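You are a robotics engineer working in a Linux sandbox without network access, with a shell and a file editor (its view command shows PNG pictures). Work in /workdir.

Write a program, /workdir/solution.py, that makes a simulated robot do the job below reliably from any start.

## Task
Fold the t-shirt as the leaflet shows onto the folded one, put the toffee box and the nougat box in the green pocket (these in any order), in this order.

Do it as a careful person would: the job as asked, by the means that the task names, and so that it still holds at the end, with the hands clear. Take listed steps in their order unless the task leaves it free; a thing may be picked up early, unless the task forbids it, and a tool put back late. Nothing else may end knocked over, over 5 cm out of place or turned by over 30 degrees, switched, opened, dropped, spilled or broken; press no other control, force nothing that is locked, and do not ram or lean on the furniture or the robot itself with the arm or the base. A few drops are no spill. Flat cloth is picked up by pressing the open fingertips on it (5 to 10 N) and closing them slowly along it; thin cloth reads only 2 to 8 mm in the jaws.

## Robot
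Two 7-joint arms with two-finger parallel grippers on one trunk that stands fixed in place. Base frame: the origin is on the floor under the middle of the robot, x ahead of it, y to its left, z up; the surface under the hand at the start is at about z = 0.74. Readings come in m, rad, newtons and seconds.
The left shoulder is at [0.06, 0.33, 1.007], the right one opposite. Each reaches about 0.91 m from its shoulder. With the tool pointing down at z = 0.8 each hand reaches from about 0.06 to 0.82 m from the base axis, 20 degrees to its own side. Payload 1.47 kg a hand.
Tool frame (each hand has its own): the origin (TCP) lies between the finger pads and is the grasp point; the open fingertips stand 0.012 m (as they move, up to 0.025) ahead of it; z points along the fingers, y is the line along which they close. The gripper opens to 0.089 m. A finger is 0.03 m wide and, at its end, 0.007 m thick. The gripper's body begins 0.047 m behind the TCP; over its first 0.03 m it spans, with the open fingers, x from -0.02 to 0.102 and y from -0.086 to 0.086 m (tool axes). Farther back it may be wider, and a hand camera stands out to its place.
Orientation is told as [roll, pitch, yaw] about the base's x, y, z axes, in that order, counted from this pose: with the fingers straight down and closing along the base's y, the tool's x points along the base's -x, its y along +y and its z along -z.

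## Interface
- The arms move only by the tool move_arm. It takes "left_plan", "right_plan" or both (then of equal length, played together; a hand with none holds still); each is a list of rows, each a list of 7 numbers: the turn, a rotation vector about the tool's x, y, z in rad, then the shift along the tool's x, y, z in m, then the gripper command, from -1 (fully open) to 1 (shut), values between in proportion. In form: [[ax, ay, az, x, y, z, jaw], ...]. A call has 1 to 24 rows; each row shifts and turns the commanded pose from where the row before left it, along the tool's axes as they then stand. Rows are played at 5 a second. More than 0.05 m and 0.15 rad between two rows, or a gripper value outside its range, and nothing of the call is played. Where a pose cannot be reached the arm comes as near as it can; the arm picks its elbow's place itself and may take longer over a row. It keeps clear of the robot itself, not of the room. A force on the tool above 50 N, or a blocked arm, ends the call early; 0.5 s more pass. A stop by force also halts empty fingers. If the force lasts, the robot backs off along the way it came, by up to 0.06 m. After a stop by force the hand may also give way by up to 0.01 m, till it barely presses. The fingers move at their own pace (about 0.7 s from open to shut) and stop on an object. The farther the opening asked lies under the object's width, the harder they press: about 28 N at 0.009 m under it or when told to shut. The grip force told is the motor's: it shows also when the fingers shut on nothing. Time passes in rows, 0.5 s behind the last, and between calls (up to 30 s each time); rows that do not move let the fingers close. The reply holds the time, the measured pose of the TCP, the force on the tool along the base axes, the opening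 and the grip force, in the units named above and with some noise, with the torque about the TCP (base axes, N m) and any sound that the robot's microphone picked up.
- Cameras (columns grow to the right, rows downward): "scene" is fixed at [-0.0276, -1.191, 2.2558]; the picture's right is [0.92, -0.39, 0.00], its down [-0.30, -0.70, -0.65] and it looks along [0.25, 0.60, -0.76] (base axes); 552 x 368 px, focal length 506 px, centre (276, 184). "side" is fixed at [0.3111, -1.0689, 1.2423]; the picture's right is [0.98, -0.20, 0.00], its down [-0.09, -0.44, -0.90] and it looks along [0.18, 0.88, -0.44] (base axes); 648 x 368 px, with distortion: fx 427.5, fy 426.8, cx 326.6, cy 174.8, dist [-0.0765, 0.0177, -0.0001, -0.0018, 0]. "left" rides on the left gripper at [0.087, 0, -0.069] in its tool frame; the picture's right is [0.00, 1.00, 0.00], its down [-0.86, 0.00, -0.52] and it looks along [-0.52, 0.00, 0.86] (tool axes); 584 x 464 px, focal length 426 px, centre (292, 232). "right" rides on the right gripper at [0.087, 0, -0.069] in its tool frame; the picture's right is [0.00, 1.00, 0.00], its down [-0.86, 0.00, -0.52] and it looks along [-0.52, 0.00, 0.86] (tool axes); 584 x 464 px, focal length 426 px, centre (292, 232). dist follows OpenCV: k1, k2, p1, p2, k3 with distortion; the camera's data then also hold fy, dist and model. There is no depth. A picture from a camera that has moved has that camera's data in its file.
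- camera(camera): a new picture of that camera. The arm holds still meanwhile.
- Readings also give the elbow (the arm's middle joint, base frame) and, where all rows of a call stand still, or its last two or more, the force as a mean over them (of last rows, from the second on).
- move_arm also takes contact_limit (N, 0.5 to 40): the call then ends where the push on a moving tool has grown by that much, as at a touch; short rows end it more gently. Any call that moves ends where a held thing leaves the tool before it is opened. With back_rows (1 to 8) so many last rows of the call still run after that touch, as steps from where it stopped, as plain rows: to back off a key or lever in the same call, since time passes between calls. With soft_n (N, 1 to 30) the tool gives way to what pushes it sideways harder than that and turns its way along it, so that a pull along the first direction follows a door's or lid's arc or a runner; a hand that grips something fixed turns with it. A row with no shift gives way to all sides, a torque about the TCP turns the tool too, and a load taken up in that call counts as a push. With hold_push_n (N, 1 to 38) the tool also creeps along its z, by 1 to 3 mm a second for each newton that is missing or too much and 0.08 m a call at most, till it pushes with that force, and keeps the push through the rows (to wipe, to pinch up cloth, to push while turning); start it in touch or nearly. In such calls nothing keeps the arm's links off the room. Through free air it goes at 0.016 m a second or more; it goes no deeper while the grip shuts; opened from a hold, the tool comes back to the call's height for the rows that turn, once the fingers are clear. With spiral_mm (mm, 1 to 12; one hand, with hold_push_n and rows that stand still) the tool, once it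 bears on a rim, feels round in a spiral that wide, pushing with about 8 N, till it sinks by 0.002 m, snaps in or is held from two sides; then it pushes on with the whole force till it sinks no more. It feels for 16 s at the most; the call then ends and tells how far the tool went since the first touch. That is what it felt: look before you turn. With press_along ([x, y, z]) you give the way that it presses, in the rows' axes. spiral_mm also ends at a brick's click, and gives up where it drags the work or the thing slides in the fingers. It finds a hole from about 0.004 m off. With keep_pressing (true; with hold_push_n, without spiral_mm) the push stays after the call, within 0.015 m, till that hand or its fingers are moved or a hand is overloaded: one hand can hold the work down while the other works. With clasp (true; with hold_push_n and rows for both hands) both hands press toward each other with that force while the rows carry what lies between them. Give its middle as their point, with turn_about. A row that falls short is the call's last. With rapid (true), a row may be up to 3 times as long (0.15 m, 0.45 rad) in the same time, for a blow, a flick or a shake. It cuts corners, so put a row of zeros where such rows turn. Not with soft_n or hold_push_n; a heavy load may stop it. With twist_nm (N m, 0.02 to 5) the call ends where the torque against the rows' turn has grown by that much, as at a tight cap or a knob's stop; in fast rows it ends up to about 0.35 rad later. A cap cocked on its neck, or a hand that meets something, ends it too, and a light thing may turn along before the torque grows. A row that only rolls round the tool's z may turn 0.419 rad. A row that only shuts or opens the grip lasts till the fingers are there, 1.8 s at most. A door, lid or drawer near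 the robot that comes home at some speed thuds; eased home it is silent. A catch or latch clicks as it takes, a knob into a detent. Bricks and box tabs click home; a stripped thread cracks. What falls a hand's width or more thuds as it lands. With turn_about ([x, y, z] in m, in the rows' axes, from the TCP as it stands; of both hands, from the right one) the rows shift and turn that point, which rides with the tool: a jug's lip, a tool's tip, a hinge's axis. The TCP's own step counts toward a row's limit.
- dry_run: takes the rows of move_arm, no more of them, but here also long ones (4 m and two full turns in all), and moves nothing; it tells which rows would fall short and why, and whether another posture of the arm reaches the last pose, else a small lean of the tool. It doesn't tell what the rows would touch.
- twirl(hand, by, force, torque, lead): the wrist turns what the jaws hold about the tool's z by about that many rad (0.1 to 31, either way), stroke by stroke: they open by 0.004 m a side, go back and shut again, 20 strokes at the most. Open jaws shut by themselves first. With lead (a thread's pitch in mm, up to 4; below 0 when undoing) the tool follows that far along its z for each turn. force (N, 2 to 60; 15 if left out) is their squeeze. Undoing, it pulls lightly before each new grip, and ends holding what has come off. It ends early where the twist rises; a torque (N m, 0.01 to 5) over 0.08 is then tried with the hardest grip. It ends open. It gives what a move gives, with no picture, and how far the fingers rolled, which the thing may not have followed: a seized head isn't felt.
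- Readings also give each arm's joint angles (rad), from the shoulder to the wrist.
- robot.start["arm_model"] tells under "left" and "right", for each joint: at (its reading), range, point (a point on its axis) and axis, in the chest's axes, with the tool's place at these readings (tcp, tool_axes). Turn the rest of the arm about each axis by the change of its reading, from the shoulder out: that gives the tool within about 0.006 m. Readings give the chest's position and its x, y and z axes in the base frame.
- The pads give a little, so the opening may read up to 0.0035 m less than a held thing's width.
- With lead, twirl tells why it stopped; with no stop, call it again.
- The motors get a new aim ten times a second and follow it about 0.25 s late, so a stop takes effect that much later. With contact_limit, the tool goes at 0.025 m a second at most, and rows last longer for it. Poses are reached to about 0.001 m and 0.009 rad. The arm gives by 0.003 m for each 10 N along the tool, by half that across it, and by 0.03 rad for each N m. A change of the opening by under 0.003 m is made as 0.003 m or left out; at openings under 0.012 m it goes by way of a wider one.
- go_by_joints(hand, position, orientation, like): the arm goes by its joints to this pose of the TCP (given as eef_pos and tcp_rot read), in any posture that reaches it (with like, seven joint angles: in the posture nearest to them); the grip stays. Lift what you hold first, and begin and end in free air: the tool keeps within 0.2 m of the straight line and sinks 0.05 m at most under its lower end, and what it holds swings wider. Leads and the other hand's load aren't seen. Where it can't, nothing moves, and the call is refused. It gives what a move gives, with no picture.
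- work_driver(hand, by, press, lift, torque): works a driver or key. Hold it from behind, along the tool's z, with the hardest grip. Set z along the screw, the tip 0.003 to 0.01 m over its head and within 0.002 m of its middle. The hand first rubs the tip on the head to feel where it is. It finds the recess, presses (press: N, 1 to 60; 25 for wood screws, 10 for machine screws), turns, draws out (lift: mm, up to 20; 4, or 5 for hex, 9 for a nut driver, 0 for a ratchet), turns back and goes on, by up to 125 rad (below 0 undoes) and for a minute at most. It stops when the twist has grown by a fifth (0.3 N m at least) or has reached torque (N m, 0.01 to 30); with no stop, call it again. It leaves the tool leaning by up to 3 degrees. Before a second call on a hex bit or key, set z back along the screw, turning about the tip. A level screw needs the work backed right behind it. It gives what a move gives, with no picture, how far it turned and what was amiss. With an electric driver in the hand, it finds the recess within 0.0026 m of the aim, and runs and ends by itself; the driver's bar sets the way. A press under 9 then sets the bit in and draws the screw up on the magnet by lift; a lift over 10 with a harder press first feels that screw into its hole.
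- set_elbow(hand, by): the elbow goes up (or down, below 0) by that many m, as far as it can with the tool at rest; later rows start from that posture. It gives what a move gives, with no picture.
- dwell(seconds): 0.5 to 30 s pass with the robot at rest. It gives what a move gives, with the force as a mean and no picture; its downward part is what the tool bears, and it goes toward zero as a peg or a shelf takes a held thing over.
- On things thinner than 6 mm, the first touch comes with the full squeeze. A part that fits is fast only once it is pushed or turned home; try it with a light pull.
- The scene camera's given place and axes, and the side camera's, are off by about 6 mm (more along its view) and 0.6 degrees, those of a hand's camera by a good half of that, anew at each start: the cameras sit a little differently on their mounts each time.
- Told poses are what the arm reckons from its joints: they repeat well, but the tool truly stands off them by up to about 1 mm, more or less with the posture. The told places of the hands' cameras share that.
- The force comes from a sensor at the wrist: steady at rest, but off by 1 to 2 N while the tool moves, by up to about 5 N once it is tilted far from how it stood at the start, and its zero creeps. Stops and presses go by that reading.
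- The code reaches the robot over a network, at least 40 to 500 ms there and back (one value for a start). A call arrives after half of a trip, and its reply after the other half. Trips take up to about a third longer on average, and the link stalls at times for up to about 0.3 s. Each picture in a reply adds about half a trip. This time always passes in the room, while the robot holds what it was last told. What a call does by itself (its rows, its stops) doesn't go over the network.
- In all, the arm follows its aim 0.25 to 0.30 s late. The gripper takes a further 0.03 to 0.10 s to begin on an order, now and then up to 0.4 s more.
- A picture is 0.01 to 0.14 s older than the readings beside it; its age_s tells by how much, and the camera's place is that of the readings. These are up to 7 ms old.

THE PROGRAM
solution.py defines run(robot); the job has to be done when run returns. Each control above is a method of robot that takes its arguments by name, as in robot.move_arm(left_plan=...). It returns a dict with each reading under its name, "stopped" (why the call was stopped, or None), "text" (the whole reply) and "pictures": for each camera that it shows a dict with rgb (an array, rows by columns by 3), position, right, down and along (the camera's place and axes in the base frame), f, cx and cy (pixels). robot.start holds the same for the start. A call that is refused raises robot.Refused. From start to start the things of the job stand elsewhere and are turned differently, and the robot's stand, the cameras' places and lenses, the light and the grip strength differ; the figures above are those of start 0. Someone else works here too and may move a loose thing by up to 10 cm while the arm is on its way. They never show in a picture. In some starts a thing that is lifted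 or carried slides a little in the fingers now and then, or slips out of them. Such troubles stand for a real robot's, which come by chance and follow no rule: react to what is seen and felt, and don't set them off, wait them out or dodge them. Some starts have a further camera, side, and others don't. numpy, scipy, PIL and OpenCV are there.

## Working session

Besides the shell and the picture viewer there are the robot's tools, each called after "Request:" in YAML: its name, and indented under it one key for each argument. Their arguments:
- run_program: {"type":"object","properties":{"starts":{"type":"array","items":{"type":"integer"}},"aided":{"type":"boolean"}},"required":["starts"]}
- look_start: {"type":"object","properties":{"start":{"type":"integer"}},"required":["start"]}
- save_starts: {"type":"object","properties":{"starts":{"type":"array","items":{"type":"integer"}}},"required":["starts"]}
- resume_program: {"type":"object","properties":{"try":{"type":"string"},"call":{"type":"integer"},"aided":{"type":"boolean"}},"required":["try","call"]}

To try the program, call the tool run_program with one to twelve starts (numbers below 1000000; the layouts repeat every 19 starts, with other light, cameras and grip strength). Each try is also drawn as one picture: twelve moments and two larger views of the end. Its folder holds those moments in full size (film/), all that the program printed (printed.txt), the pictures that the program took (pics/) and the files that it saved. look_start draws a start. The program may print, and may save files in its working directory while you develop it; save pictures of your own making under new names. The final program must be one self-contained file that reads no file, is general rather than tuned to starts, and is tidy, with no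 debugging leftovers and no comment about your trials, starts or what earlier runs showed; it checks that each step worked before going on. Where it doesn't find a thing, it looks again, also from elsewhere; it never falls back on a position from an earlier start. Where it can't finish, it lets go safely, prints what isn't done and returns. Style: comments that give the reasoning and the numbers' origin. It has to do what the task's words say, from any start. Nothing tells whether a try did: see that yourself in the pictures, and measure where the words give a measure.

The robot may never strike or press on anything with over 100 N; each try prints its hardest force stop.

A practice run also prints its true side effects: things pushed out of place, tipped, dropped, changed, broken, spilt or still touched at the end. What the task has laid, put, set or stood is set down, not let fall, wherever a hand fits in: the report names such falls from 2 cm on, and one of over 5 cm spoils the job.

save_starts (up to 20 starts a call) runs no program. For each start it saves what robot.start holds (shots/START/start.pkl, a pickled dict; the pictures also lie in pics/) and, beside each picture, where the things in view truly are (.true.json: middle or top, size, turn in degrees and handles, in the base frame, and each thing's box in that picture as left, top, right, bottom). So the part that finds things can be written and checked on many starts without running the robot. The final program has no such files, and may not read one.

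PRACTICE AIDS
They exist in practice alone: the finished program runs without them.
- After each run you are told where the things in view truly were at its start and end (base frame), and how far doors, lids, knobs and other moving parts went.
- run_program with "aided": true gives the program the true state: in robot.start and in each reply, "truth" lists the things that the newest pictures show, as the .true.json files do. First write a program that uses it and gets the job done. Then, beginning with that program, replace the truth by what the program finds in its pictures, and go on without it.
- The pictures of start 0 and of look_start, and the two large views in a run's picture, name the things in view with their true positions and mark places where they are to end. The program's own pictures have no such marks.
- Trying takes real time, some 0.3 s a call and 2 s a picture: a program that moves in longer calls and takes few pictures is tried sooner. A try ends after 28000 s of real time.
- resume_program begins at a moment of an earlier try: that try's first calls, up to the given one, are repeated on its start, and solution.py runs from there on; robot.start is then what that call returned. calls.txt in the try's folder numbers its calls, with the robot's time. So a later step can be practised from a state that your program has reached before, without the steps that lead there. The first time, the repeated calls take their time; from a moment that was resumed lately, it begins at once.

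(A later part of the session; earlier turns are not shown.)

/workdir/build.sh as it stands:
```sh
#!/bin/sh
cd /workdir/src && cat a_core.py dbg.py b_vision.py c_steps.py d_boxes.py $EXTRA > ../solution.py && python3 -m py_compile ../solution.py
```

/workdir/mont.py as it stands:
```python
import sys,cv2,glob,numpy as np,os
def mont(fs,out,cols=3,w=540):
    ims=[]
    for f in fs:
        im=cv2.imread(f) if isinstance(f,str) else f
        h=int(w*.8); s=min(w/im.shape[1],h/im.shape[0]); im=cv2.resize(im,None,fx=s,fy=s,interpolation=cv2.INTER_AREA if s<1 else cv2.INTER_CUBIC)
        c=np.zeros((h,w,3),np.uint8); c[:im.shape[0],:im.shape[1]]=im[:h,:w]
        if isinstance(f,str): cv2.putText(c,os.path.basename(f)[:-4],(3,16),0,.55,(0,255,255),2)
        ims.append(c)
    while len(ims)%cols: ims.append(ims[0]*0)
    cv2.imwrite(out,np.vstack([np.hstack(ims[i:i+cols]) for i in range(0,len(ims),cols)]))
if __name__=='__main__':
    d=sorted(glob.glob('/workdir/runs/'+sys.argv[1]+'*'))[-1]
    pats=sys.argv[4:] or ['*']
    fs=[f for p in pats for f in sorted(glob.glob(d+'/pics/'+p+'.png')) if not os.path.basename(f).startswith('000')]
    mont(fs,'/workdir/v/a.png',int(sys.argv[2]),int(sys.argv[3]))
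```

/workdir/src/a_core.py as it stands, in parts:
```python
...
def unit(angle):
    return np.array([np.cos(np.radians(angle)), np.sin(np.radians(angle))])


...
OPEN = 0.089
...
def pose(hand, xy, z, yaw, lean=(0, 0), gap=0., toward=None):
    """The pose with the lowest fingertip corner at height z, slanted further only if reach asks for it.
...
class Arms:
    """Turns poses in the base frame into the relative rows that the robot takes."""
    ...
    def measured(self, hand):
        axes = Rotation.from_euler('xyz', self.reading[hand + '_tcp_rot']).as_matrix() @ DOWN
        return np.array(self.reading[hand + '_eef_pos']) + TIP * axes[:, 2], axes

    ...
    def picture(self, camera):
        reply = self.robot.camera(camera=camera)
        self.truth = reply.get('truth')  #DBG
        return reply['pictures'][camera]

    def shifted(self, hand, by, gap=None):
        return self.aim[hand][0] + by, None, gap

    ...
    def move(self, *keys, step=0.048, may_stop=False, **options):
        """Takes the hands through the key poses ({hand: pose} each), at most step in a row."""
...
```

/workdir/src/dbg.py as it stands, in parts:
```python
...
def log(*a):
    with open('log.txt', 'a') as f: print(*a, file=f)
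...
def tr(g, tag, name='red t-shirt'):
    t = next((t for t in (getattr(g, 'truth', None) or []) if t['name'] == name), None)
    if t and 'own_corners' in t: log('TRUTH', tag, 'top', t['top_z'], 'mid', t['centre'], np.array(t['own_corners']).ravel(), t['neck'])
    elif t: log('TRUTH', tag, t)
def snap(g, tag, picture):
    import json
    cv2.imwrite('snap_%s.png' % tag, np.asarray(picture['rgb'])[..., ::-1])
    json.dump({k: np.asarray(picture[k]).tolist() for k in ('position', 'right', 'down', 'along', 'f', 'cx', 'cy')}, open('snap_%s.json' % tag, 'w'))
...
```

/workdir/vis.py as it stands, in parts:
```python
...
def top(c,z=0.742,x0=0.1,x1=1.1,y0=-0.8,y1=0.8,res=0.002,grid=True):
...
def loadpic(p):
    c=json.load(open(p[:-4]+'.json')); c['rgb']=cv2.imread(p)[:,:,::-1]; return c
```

Request:
run_program:
  starts: [18,13,11,16,7,1,2,17,0,15,8,12]
  aided: true

```text
start 18: the program ran to its end; ended at 231 s after 98 calls; force stops 0; side effects: none; picture: runs/031_start18/film.png
truly, at the start (base frame, m): red t-shirt middle [0.605, 0.106, 0.742], its own corners (two of the hem, then the upper outer ends) [[0.367, 0.264, 0.742], [0.38, -0.069, 0.742], [0.729, -0.141, 0.743], [0.71, 0.363, 0.743]], the middle of its top edge [0.808, 0.114, 0.742], 100% lying open; toffee box middle [0.58, 0.473, 0.751], turned -167.0 degrees; green pocket top [0.695, -0.339, 0.744], turned -89.0 degrees; nougat box middle [0.516, 0.333, 0.75], turned 28.0 degrees; folded red t-shirt middle [0.515, -0.342, 0.754], turned -89.0 degrees; gift tray middle [0.553, -0.342, 0.754], turned -89.0 degrees
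truly, at the end (base frame, m): red t-shirt middle [0.496, -0.343, 0.781], its own corners (two of the hem, then the upper outer ends) [[0.599, -0.291, 0.766], [0.572, -0.362, 0.77], [0.544, -0.321, 0.771], [0.536, -0.409, 0.796]], the middle of its top edge [0.614, -0.33, 0.767], 25% lying open; toffee box middle [0.58, 0.473, 0.751], turned -167.0 degrees; green pocket top [0.695, -0.339, 0.744], turned -89.0 degrees; nougat box middle [0.516, 0.333, 0.75], turned 28.0 degrees; folded red t-shirt middle [0.515, -0.342, 0.754], turned -89.0 degrees; gift tray middle [0.553, -0.342, 0.754], turned -89.0 degrees

start 13: the program ran to its end; ended at 209 s after 88 calls; force stops 0; side effects: none; picture: runs/031_start13/film.png
truly, at the start (base frame, m): red t-shirt middle [0.551, -0.03, 0.742], its own corners (two of the hem, then the upper outer ends) [[0.319, 0.137, 0.742], [0.32, -0.196, 0.742], [0.666, -0.282, 0.743], [0.666, 0.223, 0.743]], the middle of its top edge [0.754, -0.03, 0.742], 100% lying open; toffee box middle [0.403, 0.303, 0.751], turned -105.0 degrees; green pocket top [0.652, -0.517, 0.744], turned -105.0 degrees; nougat box middle [0.674, 0.319, 0.75], turned -43.0 degrees; folded red t-shirt middle [0.478, -0.471, 0.754], turned -105.0 degrees; gift tray middle [0.515, -0.481, 0.754], turned -105.0 degrees; folding leaflet middle [0.865, -0.456, 0.873], turned -89.0 degrees
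truly, at the end (base frame, m): red t-shirt middle [0.468, -0.468, 0.778], its own corners (two of the hem, then the upper outer ends) [[0.56, -0.439, 0.768], [0.548, -0.517, 0.769], [0.508, -0.422, 0.777], [0.493, -0.544, 0.79]], the middle of its top edge [0.565, -0.497, 0.766], 27% lying open; toffee box middle [0.403, 0.303, 0.751], turned -105.0 degrees; green pocket top [0.652, -0.517, 0.744], turned -105.0 degrees; nougat box middle [0.674, 0.319, 0.75], turned -43.0 degrees; folded red t-shirt middle [0.478, -0.471, 0.754], turned -105.0 degrees; gift tray middle [0.515, -0.481, 0.754], turned -105.0 degrees

start 11: the program ran to its end; ended at 205 s after 86 calls; force stops 0; side effects: none; picture: runs/031_start11/film.png
truly, at the start (base frame, m): red t-shirt middle [0.502, -0.005, 0.742], its own corners (two of the hem, then the upper outer ends) [[0.267, 0.157, 0.742], [0.274, -0.176, 0.742], [0.622, -0.255, 0.743], [0.611, 0.249, 0.743]], the middle of its top edge [0.705, -0.001, 0.742], 100% lying open; toffee box middle [0.61, 0.311, 0.751], turned -37.0 degrees; green pocket top [0.591, -0.476, 0.744], turned -89.0 degrees; nougat box middle [0.446, 0.338, 0.75], turned -123.0 degrees; folded red t-shirt middle [0.411, -0.48, 0.754], turned -89.0 degrees; gift tray middle [0.45, -0.479, 0.754], turned -89.0 degrees
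truly, at the end (base frame, m): red t-shirt middle [0.385, -0.477, 0.78], its own corners (two of the hem, then the upper outer ends) [[0.462, -0.433, 0.766], [0.475, -0.521, 0.769], [0.407, -0.426, 0.781], [0.429, -0.539, 0.784]], the middle of its top edge [0.507, -0.473, 0.766], 27% lying open; toffee box middle [0.61, 0.311, 0.751], turned -37.0 degrees; green pocket top [0.591, -0.476, 0.744], turned -89.0 degrees; nougat box middle [0.446, 0.338, 0.75], turned -123.0 degrees; folded red t-shirt middle [0.411, -0.48, 0.754], turned -89.0 degrees; gift tray middle [0.45, -0.479, 0.754], turned -89.0 degrees

start 16: the program ran to its end; ended at 219 s after 86 calls; force stops 0; side effects: none; picture: runs/031_start16/film.png
truly, at the start (base frame, m): red t-shirt middle [0.453, -0.002, 0.742], its own corners (two of the hem, then the upper outer ends) [[0.22, 0.163, 0.742], [0.223, -0.17, 0.742], [0.57, -0.253, 0.743], [0.566, 0.251, 0.743]], the middle of its top edge [0.656, 0.0, 0.742], 100% lying open; toffee box middle [0.332, 0.259, 0.751], turned 3.0 degrees; green pocket top [0.555, -0.483, 0.744], turned -90.0 degrees; nougat box middle [0.588, 0.341, 0.75], turned -91.0 degrees; gift tray middle [0.414, -0.483, 0.754], turned -90.0 degrees; folded red t-shirt middle [0.375, -0.483, 0.754], turned -90.0 degrees; folding leaflet middle [0.726, -0.446, 0.873], turned -86.0 degrees
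truly, at the end (base frame, m): red t-shirt middle [0.358, -0.485, 0.78], its own corners (two of the hem, then the upper outer ends) [[0.443, -0.448, 0.767], [0.457, -0.522, 0.769], [0.353, -0.459, 0.769], [0.4, -0.538, 0.789]], the middle of its top edge [0.477, -0.483, 0.766], 27% lying open; toffee box middle [0.332, 0.259, 0.751], turned 3.0 degrees; green pocket top [0.555, -0.483, 0.744], turned -90.0 degrees; nougat box middle [0.588, 0.341, 0.75], turned -91.0 degrees; folded red t-shirt middle [0.375, -0.483, 0.754], turned -90.0 degrees; gift tray middle [0.414, -0.483, 0.754], turned -90.0 degrees

start 7: the program ran to its end; ended at 221 s after 86 calls; force stops 0; side effects: none; picture: runs/031_start7/film.png
truly, at the start (base frame, m): red t-shirt middle [0.516, -0.004, 0.742], its own corners (two of the hem, then the upper outer ends) [[0.285, 0.164, 0.742], [0.284, -0.169, 0.742], [0.63, -0.257, 0.743], [0.632, 0.248, 0.743]], the middle of its top edge [0.719, -0.005, 0.742], 100% lying open; toffee box middle [0.4, 0.322, 0.751], turned -11.0 degrees; green pocket top [0.611, -0.52, 0.744], turned -98.0 degrees; nougat box middle [0.648, 0.279, 0.75], turned 157.0 degrees
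truly, at the end (base frame, m): red t-shirt middle [0.428, -0.49, 0.779], its own corners (two of the hem, then the upper outer ends) [[0.529, -0.463, 0.769], [0.507, -0.542, 0.766], [0.452, -0.463, 0.772], [0.455, -0.545, 0.783]], the middle of its top edge [0.534, -0.508, 0.766], 26% lying open; toffee box middle [0.4, 0.322, 0.751], turned -11.0 degrees; green pocket top [0.611, -0.52, 0.744], turned -98.0 degrees; nougat box middle [0.648, 0.279, 0.75], turned 157.0 degrees; folded red t-shirt middle [0.433, -0.493, 0.754], turned -99.0 degrees; gift tray middle [0.471, -0.499, 0.754], turned -98.0 degrees

start 1: the program ran to its end; ended at 269 s after 100 calls; force stops 0; side effects: none; picture: runs/031_start1/film.png
truly, at the start (base frame, m): red t-shirt middle [0.601, 0.12, 0.742], its own corners (two of the hem, then the upper outer ends) [[0.369, 0.287, 0.742], [0.37, -0.046, 0.742], [0.716, -0.132, 0.743], [0.716, 0.373, 0.743]], the middle of its top edge [0.804, 0.12, 0.742], 100% lying open; toffee box middle [0.58, 0.372, 0.751], turned -148.0 degrees; green pocket top [0.708, -0.336, 0.744], turned -84.0 degrees; nougat box middle [0.741, 0.452, 0.75], turned 68.0 degrees; folded red t-shirt middle [0.529, -0.355, 0.754], turned -84.0 degrees; gift tray middle [0.567, -0.351, 0.754], turned -84.0 degrees
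truly, at the end (base frame, m): red t-shirt middle [0.512, -0.358, 0.783], its own corners (two of the hem, then the upper outer ends) [[0.605, -0.319, 0.766], [0.599, -0.391, 0.767], [0.536, -0.322, 0.776], [0.557, -0.41, 0.793]], the middle of its top edge [0.627, -0.336, 0.766], 25% lying open; toffee box middle [0.58, 0.372, 0.751], turned -148.0 degrees; green pocket top [0.708, -0.336, 0.744], turned -84.0 degrees; nougat box middle [0.741, 0.452, 0.75], turned 68.0 degrees; folded red t-shirt middle [0.529, -0.355, 0.754], turned -84.0 degrees; gift tray middle [0.567, -0.351, 0.754], turned -84.0 degrees

start 2: the program ran to its end; ended at 205 s after 90 calls; force stops 0; side effects: none; picture: runs/031_start2/film.png
truly, at the start (base frame, m): red t-shirt middle [0.425, 0.097, 0.742], its own corners (two of the hem, then the upper outer ends) [[0.195, 0.266, 0.742], [0.192, -0.067, 0.742], [0.537, -0.156, 0.743], [0.542, 0.348, 0.743]], the middle of its top edge [0.628, 0.095, 0.742], 100% lying open; toffee box middle [0.385, 0.421, 0.751], turned 1.0 degrees; green pocket top [0.534, -0.363, 0.744], turned -93.0 degrees; nougat box middle [0.572, 0.394, 0.75], turned 129.0 degrees; gift tray middle [0.393, -0.356, 0.754], turned -93.0 degrees; folded red t-shirt middle [0.355, -0.354, 0.754], turned -93.0 degrees; folding leaflet middle [0.746, -0.304, 0.873], turned -86.0 degrees
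truly, at the end (base frame, m): red t-shirt middle [0.339, -0.352, 0.781], its own corners (two of the hem, then the upper outer ends) [[0.43, -0.326, 0.768], [0.398, -0.398, 0.766], [0.367, -0.318, 0.775], [0.373, -0.414, 0.797]], the middle of its top edge [0.451, -0.363, 0.767], 26% lying open; toffee box middle [0.385, 0.421, 0.751], turned 1.0 degrees; green pocket top [0.534, -0.363, 0.744], turned -93.0 degrees; nougat box middle [0.572, 0.394, 0.75], turned 129.0 degrees; folded red t-shirt middle [0.355, -0.354, 0.754], turned -93.0 degrees; gift tray middle [0.393, -0.356, 0.754], turned -93.0 degrees

start 17: the program ran to its end; ended at 222 s after 88 calls; force stops 0; side effects: none; picture: runs/031_start17/film.png
truly, at the start (base frame, m): red t-shirt middle [0.451, -0.03, 0.742], its own corners (two of the hem, then the upper outer ends) [[0.219, 0.137, 0.742], [0.22, -0.196, 0.742], [0.566, -0.282, 0.743], [0.566, 0.223, 0.743]], the middle of its top edge [0.654, -0.03, 0.742], 100% lying open; toffee box middle [0.477, 0.405, 0.751], turned 22.0 degrees; green pocket top [0.553, -0.496, 0.744], turned -104.0 degrees; nougat box middle [0.649, 0.198, 0.75], turned -126.0 degrees; folded red t-shirt middle [0.378, -0.453, 0.754], turned -104.0 degrees; gift tray middle [0.415, -0.463, 0.754], turned -104.0 degrees
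truly, at the end (base frame, m): red t-shirt middle [0.362, -0.448, 0.78], its own corners (two of the hem, then the upper outer ends) [[0.433, -0.42, 0.766], [0.443, -0.501, 0.769], [0.398, -0.396, 0.783], [0.39, -0.498, 0.786]], the middle of its top edge [0.471, -0.488, 0.766], 27% lying open; toffee box middle [0.477, 0.405, 0.751], turned 22.0 degrees; green pocket top [0.553, -0.496, 0.744], turned -104.0 degrees; nougat box middle [0.649, 0.198, 0.75], turned -126.0 degrees; folded red t-shirt middle [0.378, -0.453, 0.754], turned -104.0 degrees; gift tray middle [0.415, -0.463, 0.754], turned -104.0 degrees

start 0: the program ran to its end; ended at 206 s after 88 calls; force stops 0; side effects: none; picture: runs/031_start0/film.png
truly, at the start (base frame, m): red t-shirt middle [0.451, -0.03, 0.742], its own corners (two of the hem, then the upper outer ends) [[0.219, 0.137, 0.742], [0.22, -0.196, 0.742], [0.566, -0.282, 0.743], [0.566, 0.223, 0.743]], the middle of its top edge [0.654, -0.03, 0.742], 100% lying open; toffee box middle [0.327, 0.28, 0.751], turned 23.0 degrees; green pocket top [0.54, -0.488, 0.744], turned -84.0 degrees; nougat box middle [0.463, 0.385, 0.75], turned 177.0 degrees; gift tray middle [0.399, -0.501, 0.754], turned -84.0 degrees; folded red t-shirt middle [0.361, -0.504, 0.754], turned -85.0 degrees
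truly, at the end (base frame, m): red t-shirt middle [0.351, -0.508, 0.781], its own corners (two of the hem, then the upper outer ends) [[0.443, -0.466, 0.767], [0.447, -0.539, 0.771], [0.363, -0.465, 0.788], [0.393, -0.551, 0.79]], the middle of its top edge [0.463, -0.498, 0.766], 27% lying open; toffee box middle [0.327, 0.28, 0.751], turned 23.0 degrees; green pocket top [0.54, -0.488, 0.744], turned -84.0 degrees; nougat box middle [0.463, 0.385, 0.75], turned 177.0 degrees; folded red t-shirt middle [0.361, -0.504, 0.754], turned -85.0 degrees; gift tray middle [0.399, -0.501, 0.754], turned -84.0 degrees

start 15: the program ran to its end; ended at 206 s after 88 calls; force stops 0; side effects: none; picture: runs/031_start15/film.png
truly, at the start (base frame, m): red t-shirt middle [0.451, -0.08, 0.742], its own corners (two of the hem, then the upper outer ends) [[0.22, 0.087, 0.742], [0.22, -0.246, 0.742], [0.566, -0.332, 0.743], [0.566, 0.173, 0.743]], the middle of its top edge [0.654, -0.08, 0.742], 100% lying open; toffee box middle [0.43, 0.218, 0.751], turned -171.0 degrees; green pocket top [0.55, -0.513, 0.744], turned -95.0 degrees; nougat box middle [0.343, 0.15, 0.75], turned -100.0 degrees; folded red t-shirt middle [0.371, -0.495, 0.754], turned -96.0 degrees; gift tray middle [0.409, -0.5, 0.754], turned -95.0 degrees; folding leaflet middle [0.764, -0.446, 0.873], turned -86.0 degrees
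truly, at the end (base frame, m): red t-shirt middle [0.354, -0.488, 0.781], its own corners (two of the hem, then the upper outer ends) [[0.416, -0.446, 0.766], [0.436, -0.517, 0.766], [0.385, -0.455, 0.782], [0.384, -0.544, 0.784]], the middle of its top edge [0.465, -0.5, 0.766], 25% lying open; toffee box middle [0.43, 0.218, 0.751], turned -171.0 degrees; green pocket top [0.55, -0.513, 0.744], turned -95.0 degrees; nougat box middle [0.343, 0.15, 0.75], turned -100.0 degrees; folded red t-shirt middle [0.371, -0.495, 0.754], turned -96.0 degrees; gift tray middle [0.409, -0.5, 0.754], turned -95.0 degrees

start 8: the program ran to its end; ended at 201 s after 88 calls; force stops 0; side effects: none; picture: runs/031_start8/film.png
truly, at the start (base frame, m): red t-shirt middle [0.501, -0.08, 0.742], its own corners (two of the hem, then the upper outer ends) [[0.27, 0.087, 0.742], [0.27, -0.246, 0.742], [0.616, -0.332, 0.743], [0.616, 0.173, 0.743]], the middle of its top edge [0.704, -0.08, 0.742], 100% lying open; toffee box middle [0.46, 0.259, 0.751], turned 146.0 degrees; green pocket top [0.603, -0.516, 0.744], turned -96.0 degrees; nougat box middle [0.471, 0.164, 0.75], turned 0.0 degrees; folded red t-shirt middle [0.424, -0.496, 0.754], turned -97.0 degrees; gift tray middle [0.462, -0.501, 0.754], turned -96.0 degrees
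truly, at the end (base frame, m): red t-shirt middle [0.401, -0.492, 0.777], its own corners (two of the hem, then the upper outer ends) [[0.491, -0.451, 0.766], [0.486, -0.542, 0.769], [0.428, -0.456, 0.772], [0.436, -0.561, 0.785]], the middle of its top edge [0.524, -0.514, 0.766], 28% lying open; toffee box middle [0.46, 0.259, 0.751], turned 146.0 degrees; green pocket top [0.603, -0.516, 0.744], turned -96.0 degrees; nougat box middle [0.471, 0.164, 0.75], turned 0.0 degrees; folded red t-shirt middle [0.425, -0.496, 0.754], turned -97.0 degrees; gift tray middle [0.462, -0.501, 0.754], turned -96.0 degrees

start 12: the program ran to its end; ended at 220 s after 88 calls; force stops 0; side effects: none; picture: runs/031_start12/film.png
truly, at the start (base frame, m): red t-shirt middle [0.501, -0.08, 0.742], its own corners (two of the hem, then the upper outer ends) [[0.27, 0.087, 0.742], [0.27, -0.246, 0.742], [0.616, -0.332, 0.743], [0.616, 0.173, 0.743]], the middle of its top edge [0.704, -0.08, 0.742], 100% lying open; toffee box middle [0.547, 0.208, 0.751], turned 86.0 degrees; green pocket top [0.592, -0.516, 0.744], turned -84.0 degrees; nougat box middle [0.616, 0.3, 0.75], turned 22.0 degrees; folded red t-shirt middle [0.413, -0.534, 0.754], turned -84.0 degrees; gift tray middle [0.451, -0.531, 0.754], turned -84.0 degrees; folding leaflet middle [0.782, -0.491, 0.873], turned -94.0 degrees
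truly, at the end (base frame, m): red t-shirt middle [0.394, -0.527, 0.777], its own corners (two of the hem, then the upper outer ends) [[0.483, -0.46, 0.766], [0.493, -0.553, 0.769], [0.4, -0.474, 0.775], [0.442, -0.572, 0.783]], the middle of its top edge [0.513, -0.529, 0.766], 28% lying open; toffee box middle [0.547, 0.208, 0.751], turned 86.0 degrees; green pocket top [0.592, -0.516, 0.744], turned -84.0 degrees; nougat box middle [0.616, 0.3, 0.75], turned 22.0 degrees; folded red t-shirt middle [0.413, -0.534, 0.754], turned -84.0 degrees; gift tray middle [0.451, -0.531, 0.754], turned -84.0 degrees
```

```bash
cd /workdir; for s in 18 13 11 16 7 1 2 17 0 15 8 12; do echo "$s $(grep -E '^swung' runs/031_start$s/log.txt | tr '\n' ' ') $(grep '^strip' runs/031_start$s/log.txt | sed 's/.*max/max/') | $(grep -E '^TRUTH (hem_to|packet|turned|flipped|final)' runs/031_start$s/log.txt | awk '{printf "%s %s ", $2, $4}') | $(grep '^overhang' runs/031_start$s/log.txt | tr '\n' ' ') $(grep -E 'MISHAP|TROUBLE' runs/031_start$s/log.txt) $(cat runs/031_start$s/printed.txt)"; done; python3 snaps.py 031 flipped,final 0.772 0.17 250 18,13,11,16,7,1,2,17,0,15,8,12
```

```text
18 swung 0.0048  max 0.173 len 0.445 | hem_to_collar 0.769 packet 0.775 packet 0.774 packet 0.776 flipped 0.779 final 0.808  | overhang [ 0.003 -0.002  0.004  0.011] [-0.006  0.004] w 0.186 l 0.230   
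13 swung 0.0048  max 0.183 len 0.446 | hem_to_collar 0.775 packet 0.771 packet 0.77 flipped 0.782 final 0.804  | overhang [0.011 0.004 0.002 0.004] [-0.     0.007] w 0.204 l 0.226   
11 swung 0.004  max 0.177 len 0.437 | hem_to_collar 0.768 packet 0.774 packet 0.773 flipped 0.782 final 0.807  | overhang [ 0.006 -0.001 -0.     0.017] [-0.017  0.006] w 0.186 l 0.230   
16 swung 0.0024  max 0.186 len 0.441 | hem_to_collar 0.782 packet 0.776 packet 0.776 flipped 0.776 final 0.805  | overhang [0.005 0.006 0.002 0.01 ] [-0.007 -0.001] w 0.196 l 0.227   
7 swung 0.0032  max 0.187 len 0.443 | hem_to_collar 0.775 packet 0.776 packet 0.776 flipped 0.791 final 0.81  | overhang [ 0.009  0.002  0.006 -0.003] [0.01  0.005] w 0.191 l 0.221   
1 swung 0.0037  max 0.181 len 0.444 | hem_to_collar 0.77 packet 0.774 packet 0.773 packet 0.773 flipped 0.776 final 0.808  | overhang [0.004 0.002 0.003 0.005] [-0.002  0.001] w 0.185 l 0.225   
2 swung 0.0043  max 0.186 len 0.448 | hem_to_collar 0.768 packet 0.783 packet 0.781 flipped 0.782 final 0.809  | overhang [0.004 0.001 0.01  0.01 ] [0.001 0.003] w 0.196 l 0.240   
17 swung 0.004  max 0.194 len 0.454 | hem_to_collar 0.77 packet 0.775 packet 0.772 flipped 0.778 final 0.804  | overhang [ 0.008  0.006 -0.     0.006] [-0.006  0.003] w 0.201 l 0.228   
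0 swung 0.0041  max 0.188 len 0.443 | hem_to_collar 0.777 packet 0.774 packet 0.773 flipped 0.776 final 0.807  | overhang [0.005 0.011 0.005 0.001] [ 0.004 -0.005] w 0.196 l 0.225   
15 swung 0.0035  max 0.188 len 0.448 | hem_to_collar 0.771 packet 0.774 packet 0.771 flipped 0.777 final 0.805  | overhang [ 0.011 -0.003 -0.003  0.007] [-0.008  0.015] w 0.190 l 0.224   
8 swung 0.0036  max 0.191 len 0.447 | hem_to_collar 0.768 packet 0.777 packet 0.777 flipped 0.775 final 0.808  | overhang [0.011 0.003 0.007 0.02 ] [-0.012  0.009] w 0.194 l 0.245   
12 swung 0.0041  max 0.191 len 0.445 | hem_to_collar 0.764 packet 0.774 packet 0.774 flipped 0.777 final 0.805  | overhang [ 0.017 -0.     0.007  0.01 ] [-0.005  0.017] w 0.197 l 0.235   
```

View /workdir/v/a.png

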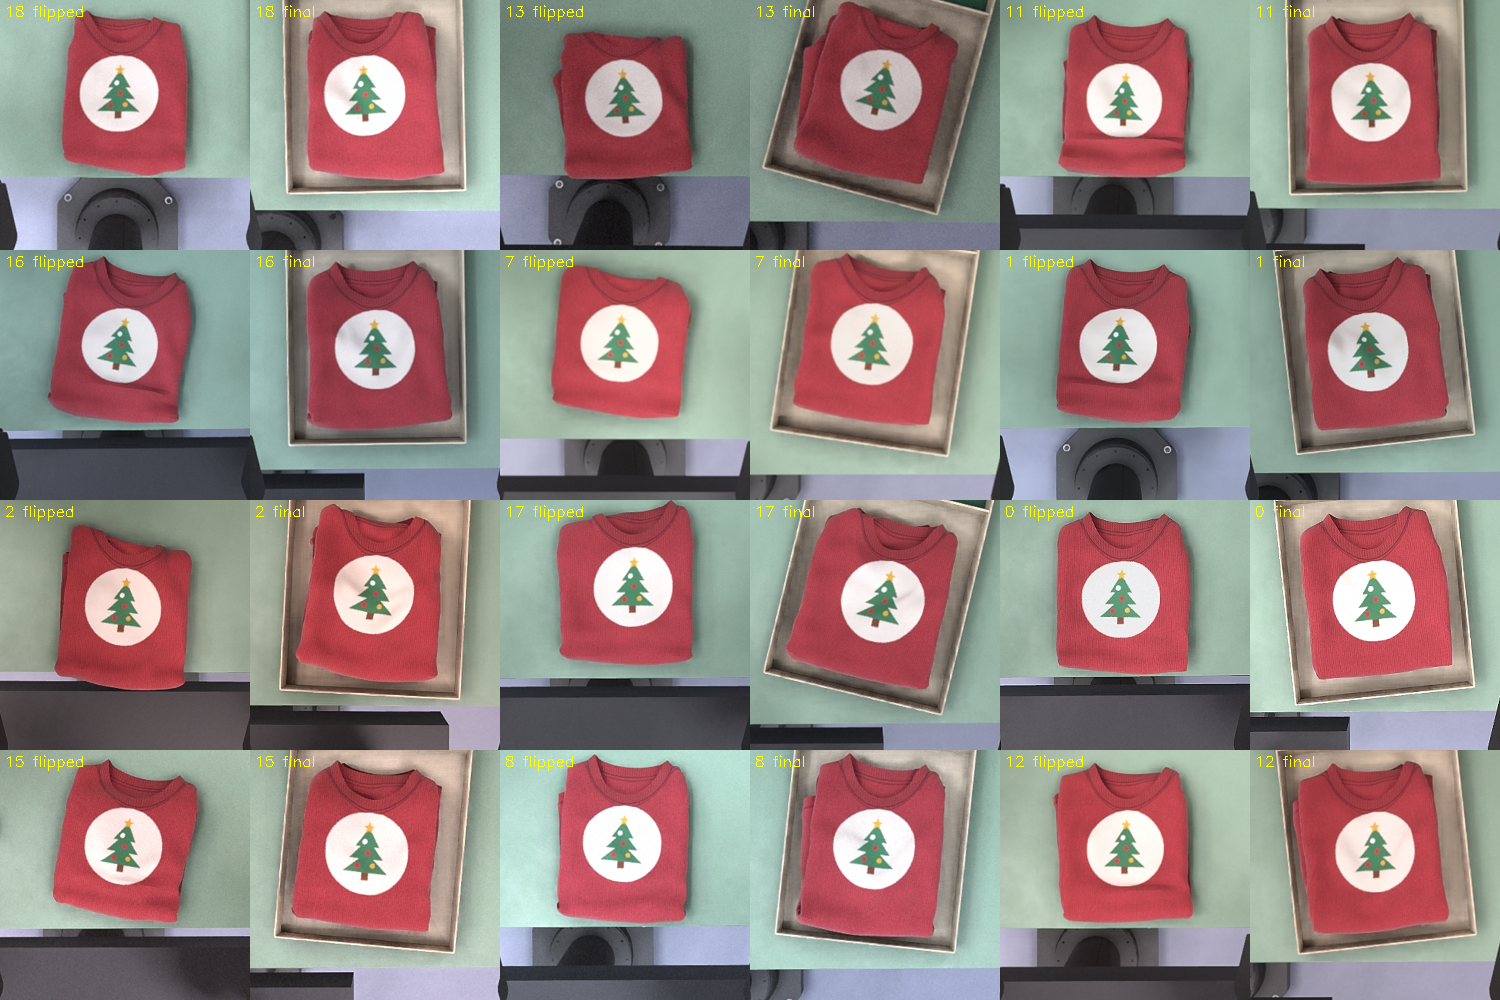

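```bash
cd /workdir && python3 snaps.py 031 hem_to_collar,packet,turned,flipped,final 0.765 0.15 300 13,8,12,2; for s in 13 8 12 2; do grep -E "^(strip|lay|packet)" runs/031_start$s/log.txt | cut -c1-150; done
```

```text
strip -1.023030188667846 [ 0.311 -0.054] widths [0.18, 0.18, 0.178, 0.177, 0.174] max 0.183 len 0.446
packet -2.8 [ 0.643 -0.059] w 0.184 maxw 0.185 maxl 0.220 logo None
packet 182.8 [ 0.472 -0.059] w 0.182 maxw 0.184 maxl 0.222 logo None
packet 3.2 [ 0.472 -0.059] w 0.182 maxw 0.183 maxl 0.222 logo None
packet -14.5 [ 0.472 -0.472] w 0.177 maxw 0.181 maxl 0.219 logo [ 0.458 -0.467]
packet 5.5 [ 0.39  -0.059] w 0.181 maxw 0.193 maxl 0.215 logo [ 0.4  -0.06]
lay 0.041 {'left': 50, 'right': 45} [-0.027  0.075]
strip -4.607912056318402 [ 0.266 -0.1  ] widths [0.186, 0.18, 0.179, 0.175, 0.171] max 0.191 len 0.447
packet -5.9 [ 0.599 -0.126] w 0.183 maxw 0.190 maxl 0.219 logo None
packet 178.8 [ 0.48  -0.124] w 0.182 maxw 0.188 maxl 0.220 logo None
packet -1.6 [ 0.48  -0.124] w 0.183 maxw 0.189 maxl 0.221 logo None
packet -5.6 [ 0.421 -0.497] w 0.176 maxw 0.180 maxl 0.218 logo [ 0.406 -0.494]
packet -1.2 [ 0.365 -0.12 ] w 0.182 maxw 0.186 maxl 0.236 logo [ 0.36  -0.118]
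lay 0.041 {'left': 50, 'right': 45} [-0.027  0.036]
strip -1.8750849831335092 [ 0.27  -0.085] widths [0.187, 0.188, 0.185, 0.182, 0.179] max 0.191 len 0.445
packet -4.7 [ 0.6   -0.095] w 0.188 maxw 0.190 maxl 0.215 logo None
packet 183.2 [ 0.482 -0.083] w 0.187 maxw 0.189 maxl 0.217 logo None
packet 3.3 [ 0.482 -0.083] w 0.186 maxw 0.189 maxl 0.217 logo None
packet 6.9 [ 0.411 -0.528] w 0.175 maxw 0.178 maxl 0.217 logo [ 0.396 -0.528]
packet 2.7 [ 0.365 -0.087] w 0.185 maxw 0.190 maxl 0.227 logo [ 0.356 -0.091]
lay 0.041 {'left': 50, 'right': 45} [-0.025  0.025]
strip -3.9508602190835065 [0.189 0.052] widths [0.181, 0.18, 0.179, 0.178, 0.177] max 0.186 len 0.448
packet -5.4 [0.52  0.028] w 0.180 maxw 0.185 maxl 0.217 logo None
packet 174.9 [0.478 0.03 ] w 0.180 maxw 0.182 maxl 0.221 logo None
packet -5.3 [0.478 0.03 ] w 0.180 maxw 0.182 maxl 0.220 logo None
packet -2.4 [ 0.35  -0.354] w 0.177 maxw 0.181 maxl 0.219 logo [ 0.336 -0.352]
packet -2.8 [0.282 0.049] w 0.181 maxw 0.187 maxl 0.233 logo [0.285 0.051]
lay 0.04 {'left': 35, 'right': 45} [-0.  0.]
```

View /workdir/v/a.png

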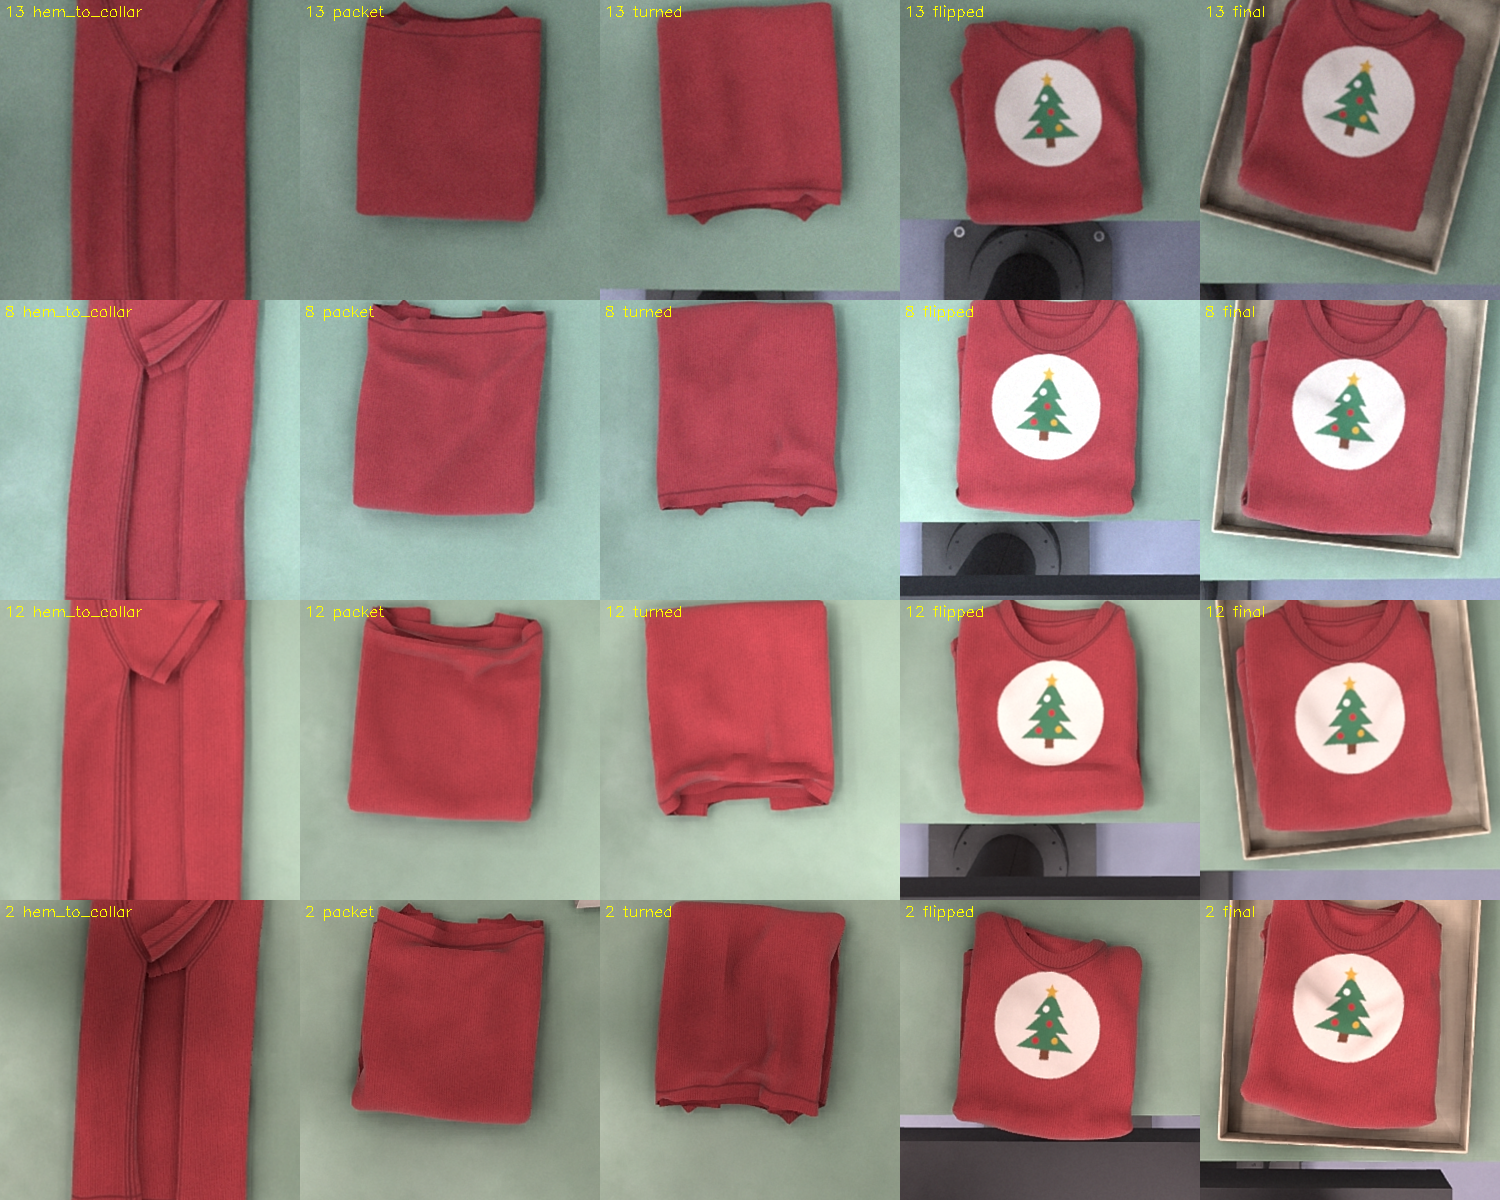

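```bash
cd /workdir && for r in 031 029; do for d in runs/${r}_start*; do echo "${d#runs/} $(grep -E '^variant' $d/log.txt | grep -o "sleeve.*") $(grep '^strip' $d/log.txt | sed 's/.*widths//') $(grep -E '^TRUTH (second|hem_to|packet|flipped|final)' $d/log.txt | awk '{printf "%s ", $4}')"; done; done; python3 - <<'E'
import vis,cv2,numpy as np,re
from mont import mont
ims=[]
for s in [18,13,11,15,8,12,16,7,1,2,17,0]:
    d=f'runs/031_start{s}'; p=vis.loadpic(d+'/snap_hem_to_collar.png')
    l=[l for l in open(d+'/log.txt') if l.startswith('TRUTH hem_to')][0]
    n=eval(l[l.rindex('['):])
    im=vis.top(p,.755,n[0]-.24,n[0]+.04,n[1]-.125,n[1]+.125,.001,False)
    cv2.putText(im,str(s),(3,16),0,.55,(0,255,255),2); ims.append(im)
cv2.imwrite('v/a.png',np.vstack([np.hstack([i[:278,:248] for i in ims[k:k+6]]) for k in (0,6)]))
E
```

```text
031_start0 sleeve': (0.034, 0.041, 0.02)}  [0.185, 0.186, 0.185, 0.186, 0.181] max 0.188 len 0.443 0.766 0.777 0.774 0.773 0.776 0.807 
031_start1 sleeve': (0.03, 0.036, 0.015)}  [0.179, 0.178, 0.177, 0.177, 0.172] max 0.181 len 0.444 0.763 0.77 0.774 0.773 0.773 0.776 0.808 
031_start11 sleeve': (0.038, 0.044, 0.015)}  [0.175, 0.176, 0.172, 0.17, 0.166] max 0.177 len 0.437 0.763 0.768 0.774 0.773 0.782 0.807 
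031_start12 sleeve': (0.038, 0.044, 0.015)}  [0.187, 0.188, 0.185, 0.182, 0.179] max 0.191 len 0.445 0.767 0.764 0.774 0.774 0.777 0.805 
031_start13 sleeve': (0.038, 0.044, 0.015)}  [0.18, 0.18, 0.178, 0.177, 0.174] max 0.183 len 0.446 0.763 0.775 0.771 0.77 0.782 0.804 
031_start15 sleeve': (0.038, 0.044, 0.015)}  [0.172, 0.182, 0.184, 0.182, 0.183] max 0.188 len 0.448 0.764 0.771 0.774 0.771 0.777 0.805 
031_start16 sleeve': (0.03, 0.036, 0.015)}  [0.182, 0.18, 0.178, 0.18, 0.181] max 0.186 len 0.441 0.763 0.782 0.776 0.776 0.776 0.805 
031_start17 sleeve': (0.034, 0.041, 0.02)}  [0.186, 0.189, 0.189, 0.188, 0.191] max 0.194 len 0.454 0.762 0.77 0.775 0.772 0.778 0.804 
031_start18 sleeve': (0.038, 0.044, 0.015)}  [0.167, 0.168, 0.17, 0.171, 0.169] max 0.173 len 0.445 0.765 0.769 0.775 0.774 0.776 0.779 0.808 
031_start2 sleeve': (0.034, 0.041, 0.02)}  [0.181, 0.18, 0.179, 0.178, 0.177] max 0.186 len 0.448 0.763 0.768 0.783 0.781 0.782 0.809 
031_start7 sleeve': (0.03, 0.036, 0.015)}  [0.182, 0.183, 0.183, 0.184, 0.182] max 0.187 len 0.443 0.764 0.775 0.776 0.776 0.791 0.81 
031_start8 sleeve': (0.038, 0.044, 0.015)}  [0.186, 0.18, 0.179, 0.175, 0.171] max 0.191 len 0.447 0.765 0.768 0.777 0.777 0.775 0.808 
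029_start10   [0.173, 0.18, 0.183, 0.18, 0.182] max 0.186 len 0.448 0.764 0.773 0.776 0.775 0.776 0.806 
029_start11   [0.178, 0.18, 0.18, 0.18, 0.18] max 0.183 len 0.437 0.762 0.765 0.774 0.776 0.773 0.801 
029_start13   [0.179, 0.186, 0.189, 0.189, 0.186] max 0.190 len 0.448 0.767 0.773 0.774 0.774 0.779 0.8 0.807 0.812 
029_start14   [0.187, 0.189, 0.186, 0.184, 0.185] max 0.190 len 0.448 0.765 0.765 0.771 0.772 0.774 0.805 
029_start15   [0.176, 0.181, 0.18, 0.181, 0.182] max 0.184 len 0.447 0.763 0.777 0.783 0.784 0.774 0.802 0.802 
029_start16   [0.179, 0.183, 0.185, 0.187, 0.184] max 0.189 len 0.440 0.762 0.776 0.773 0.773 0.777 0.805 
029_start17   [0.187, 0.189, 0.189, 0.19, 0.194] max 0.196 len 0.452 0.762 0.771 0.775 0.775 0.775 0.8 
029_start18   [0.177, 0.174, 0.173, 0.171, 0.168] max 0.178 len 0.445 0.767 0.768 0.776 0.775 0.774 0.782 0.806 0.804 0.805 
029_start2   0.764 0.777 
029_start4   [0.182, 0.183, 0.184, 0.184, 0.183] max 0.188 len 0.444 0.764 0.775 0.772 0.771 0.771 0.8 
029_start5   [0.173, 0.178, 0.181, 0.182, 0.181] max 0.184 len 0.444 0.765 0.764 0.778 0.775 0.775 0.802 
029_start6   [0.183, 0.183, 0.187, 0.186, 0.183] max 0.191 len 0.440 0.763 0.784 0.776 0.779 0.774 0.803 
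```

View /workdir/v/a.png

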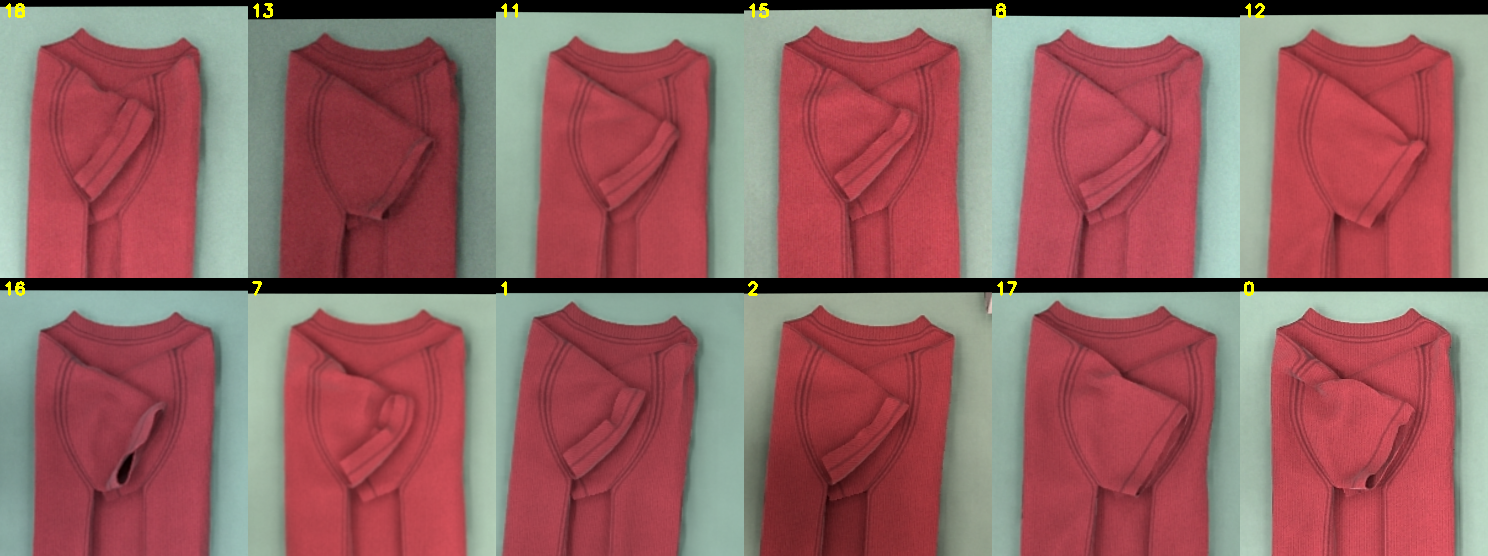

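```bash
cd /workdir && cat > src/x3.py <<'E'
def run(robot):
    arms = Arms(robot)
    c=np.array([.355,-.506])
    for n,(yaw,ln,d) in enumerate([(180,75,.2),(90,75,.22)]):
        ahead=unit(yaw-180)
        arms.move({'right':pose('right',c-.1*ahead,.95,yaw,40*ahead,OPEN)},may_stop=True)
        arms.move({'right':pose('right',c-d*ahead,.80,yaw,ln*ahead,OPEN)},may_stop=True,contact_limit=5)
        snap(arms,'low%d'%n,arms.picture('right'))
        arms.move({'right':arms.shifted('right',[0,0,.15])},may_stop=True)
E
python3 - <<'E'
import cv2,numpy as np,glob
ims=[]
for s in [1,0,12,11,17,8]:
    f=sorted(glob.glob(f'/workdir/runs/031_start{s}/film/*.png'))[-1]
    im=cv2.imread(f); print(im.shape)
    ims.append(im)
cv2.imwrite('/workdir/v/a.png',np.vstack([np.hstack(ims[:3]),np.hstack(ims[3:])]))
E
```

```text
(400, 640, 3)
(400, 640, 3)
(400, 640, 3)
(400, 640, 3)
(400, 640, 3)
(400, 640, 3)
```

View /workdir/v/a.png

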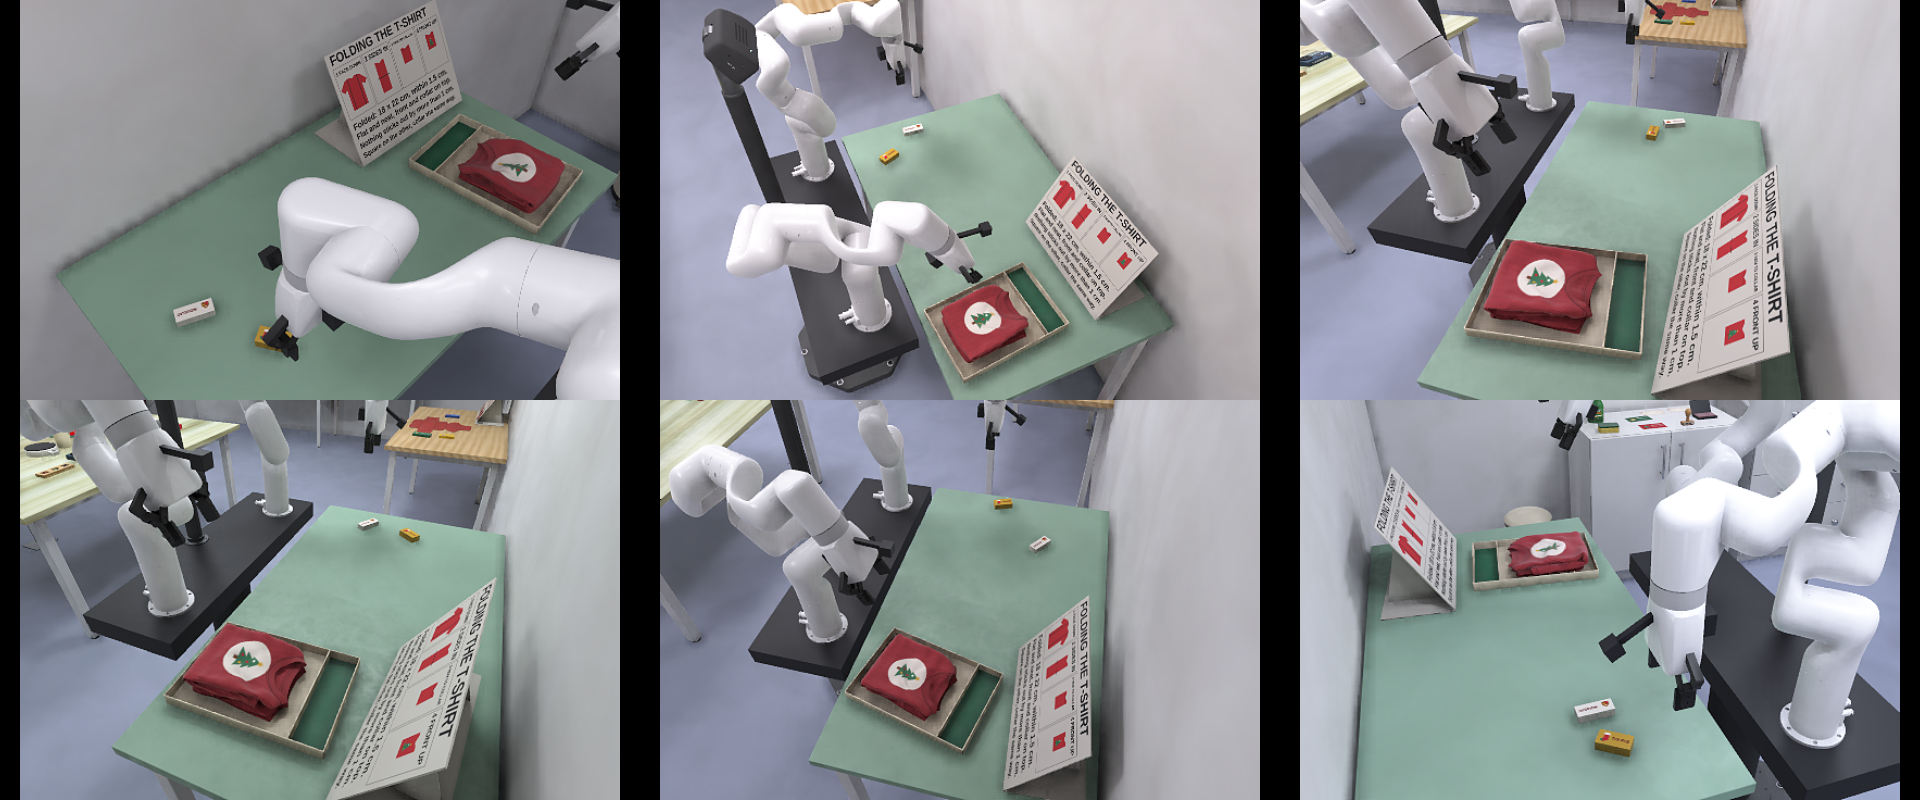

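```bash
cd /workdir && cat > src/x3.py <<'E'
def run(robot):
    arms = Arms(robot)
    c=np.array([.357,-.506])
    def views(tag):
        for n,(yaw,ln,d) in enumerate([(90,70,.2)]):
            ahead=unit(yaw-180)
            arms.move({'right':pose('right',c-.1*ahead,.95,yaw,40*ahead,OPEN)},may_stop=True)
            arms.move({'right':pose('right',c-d*ahead,.79,yaw,ln*ahead,OPEN)},may_stop=True)
            snap(arms,'%s%d'%(tag,n),arms.picture('right')); tr(arms,tag)
            arms.move({'right':arms.shifted('right',[0,0,.15])},may_stop=True)
        arms.move({'right':pose('right',c,.95,180,gap=OPEN)},may_stop=True)
    views('low')
    # feel the height
    for a in (-.08,-.03,.02,.06):
        row=[]
        for b in (-.06,0,.06):
            xy=c+a*unit(5)+b*unit(95)
            arms.move({'right':pose('right',xy,.82,185,gap=0.02)})
            arms.move({'right':pose('right',xy,.765,185,gap=0.02)},step=.01,contact_limit=4,may_stop=True)
            row.append(round(arms.measured('right')[0][2],3))
            arms.move({'right':pose('right',xy,.82,185,gap=0.02)},may_stop=True)
        log('felt',a,row)
    views('pat')
E
EXTRA=x3.py ./build.sh; tail -3 runs/031_start0/calls.txt
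```

```text
86 204.2 s move_arm
87 206.3 s move_arm
88 206.3 s camera
```

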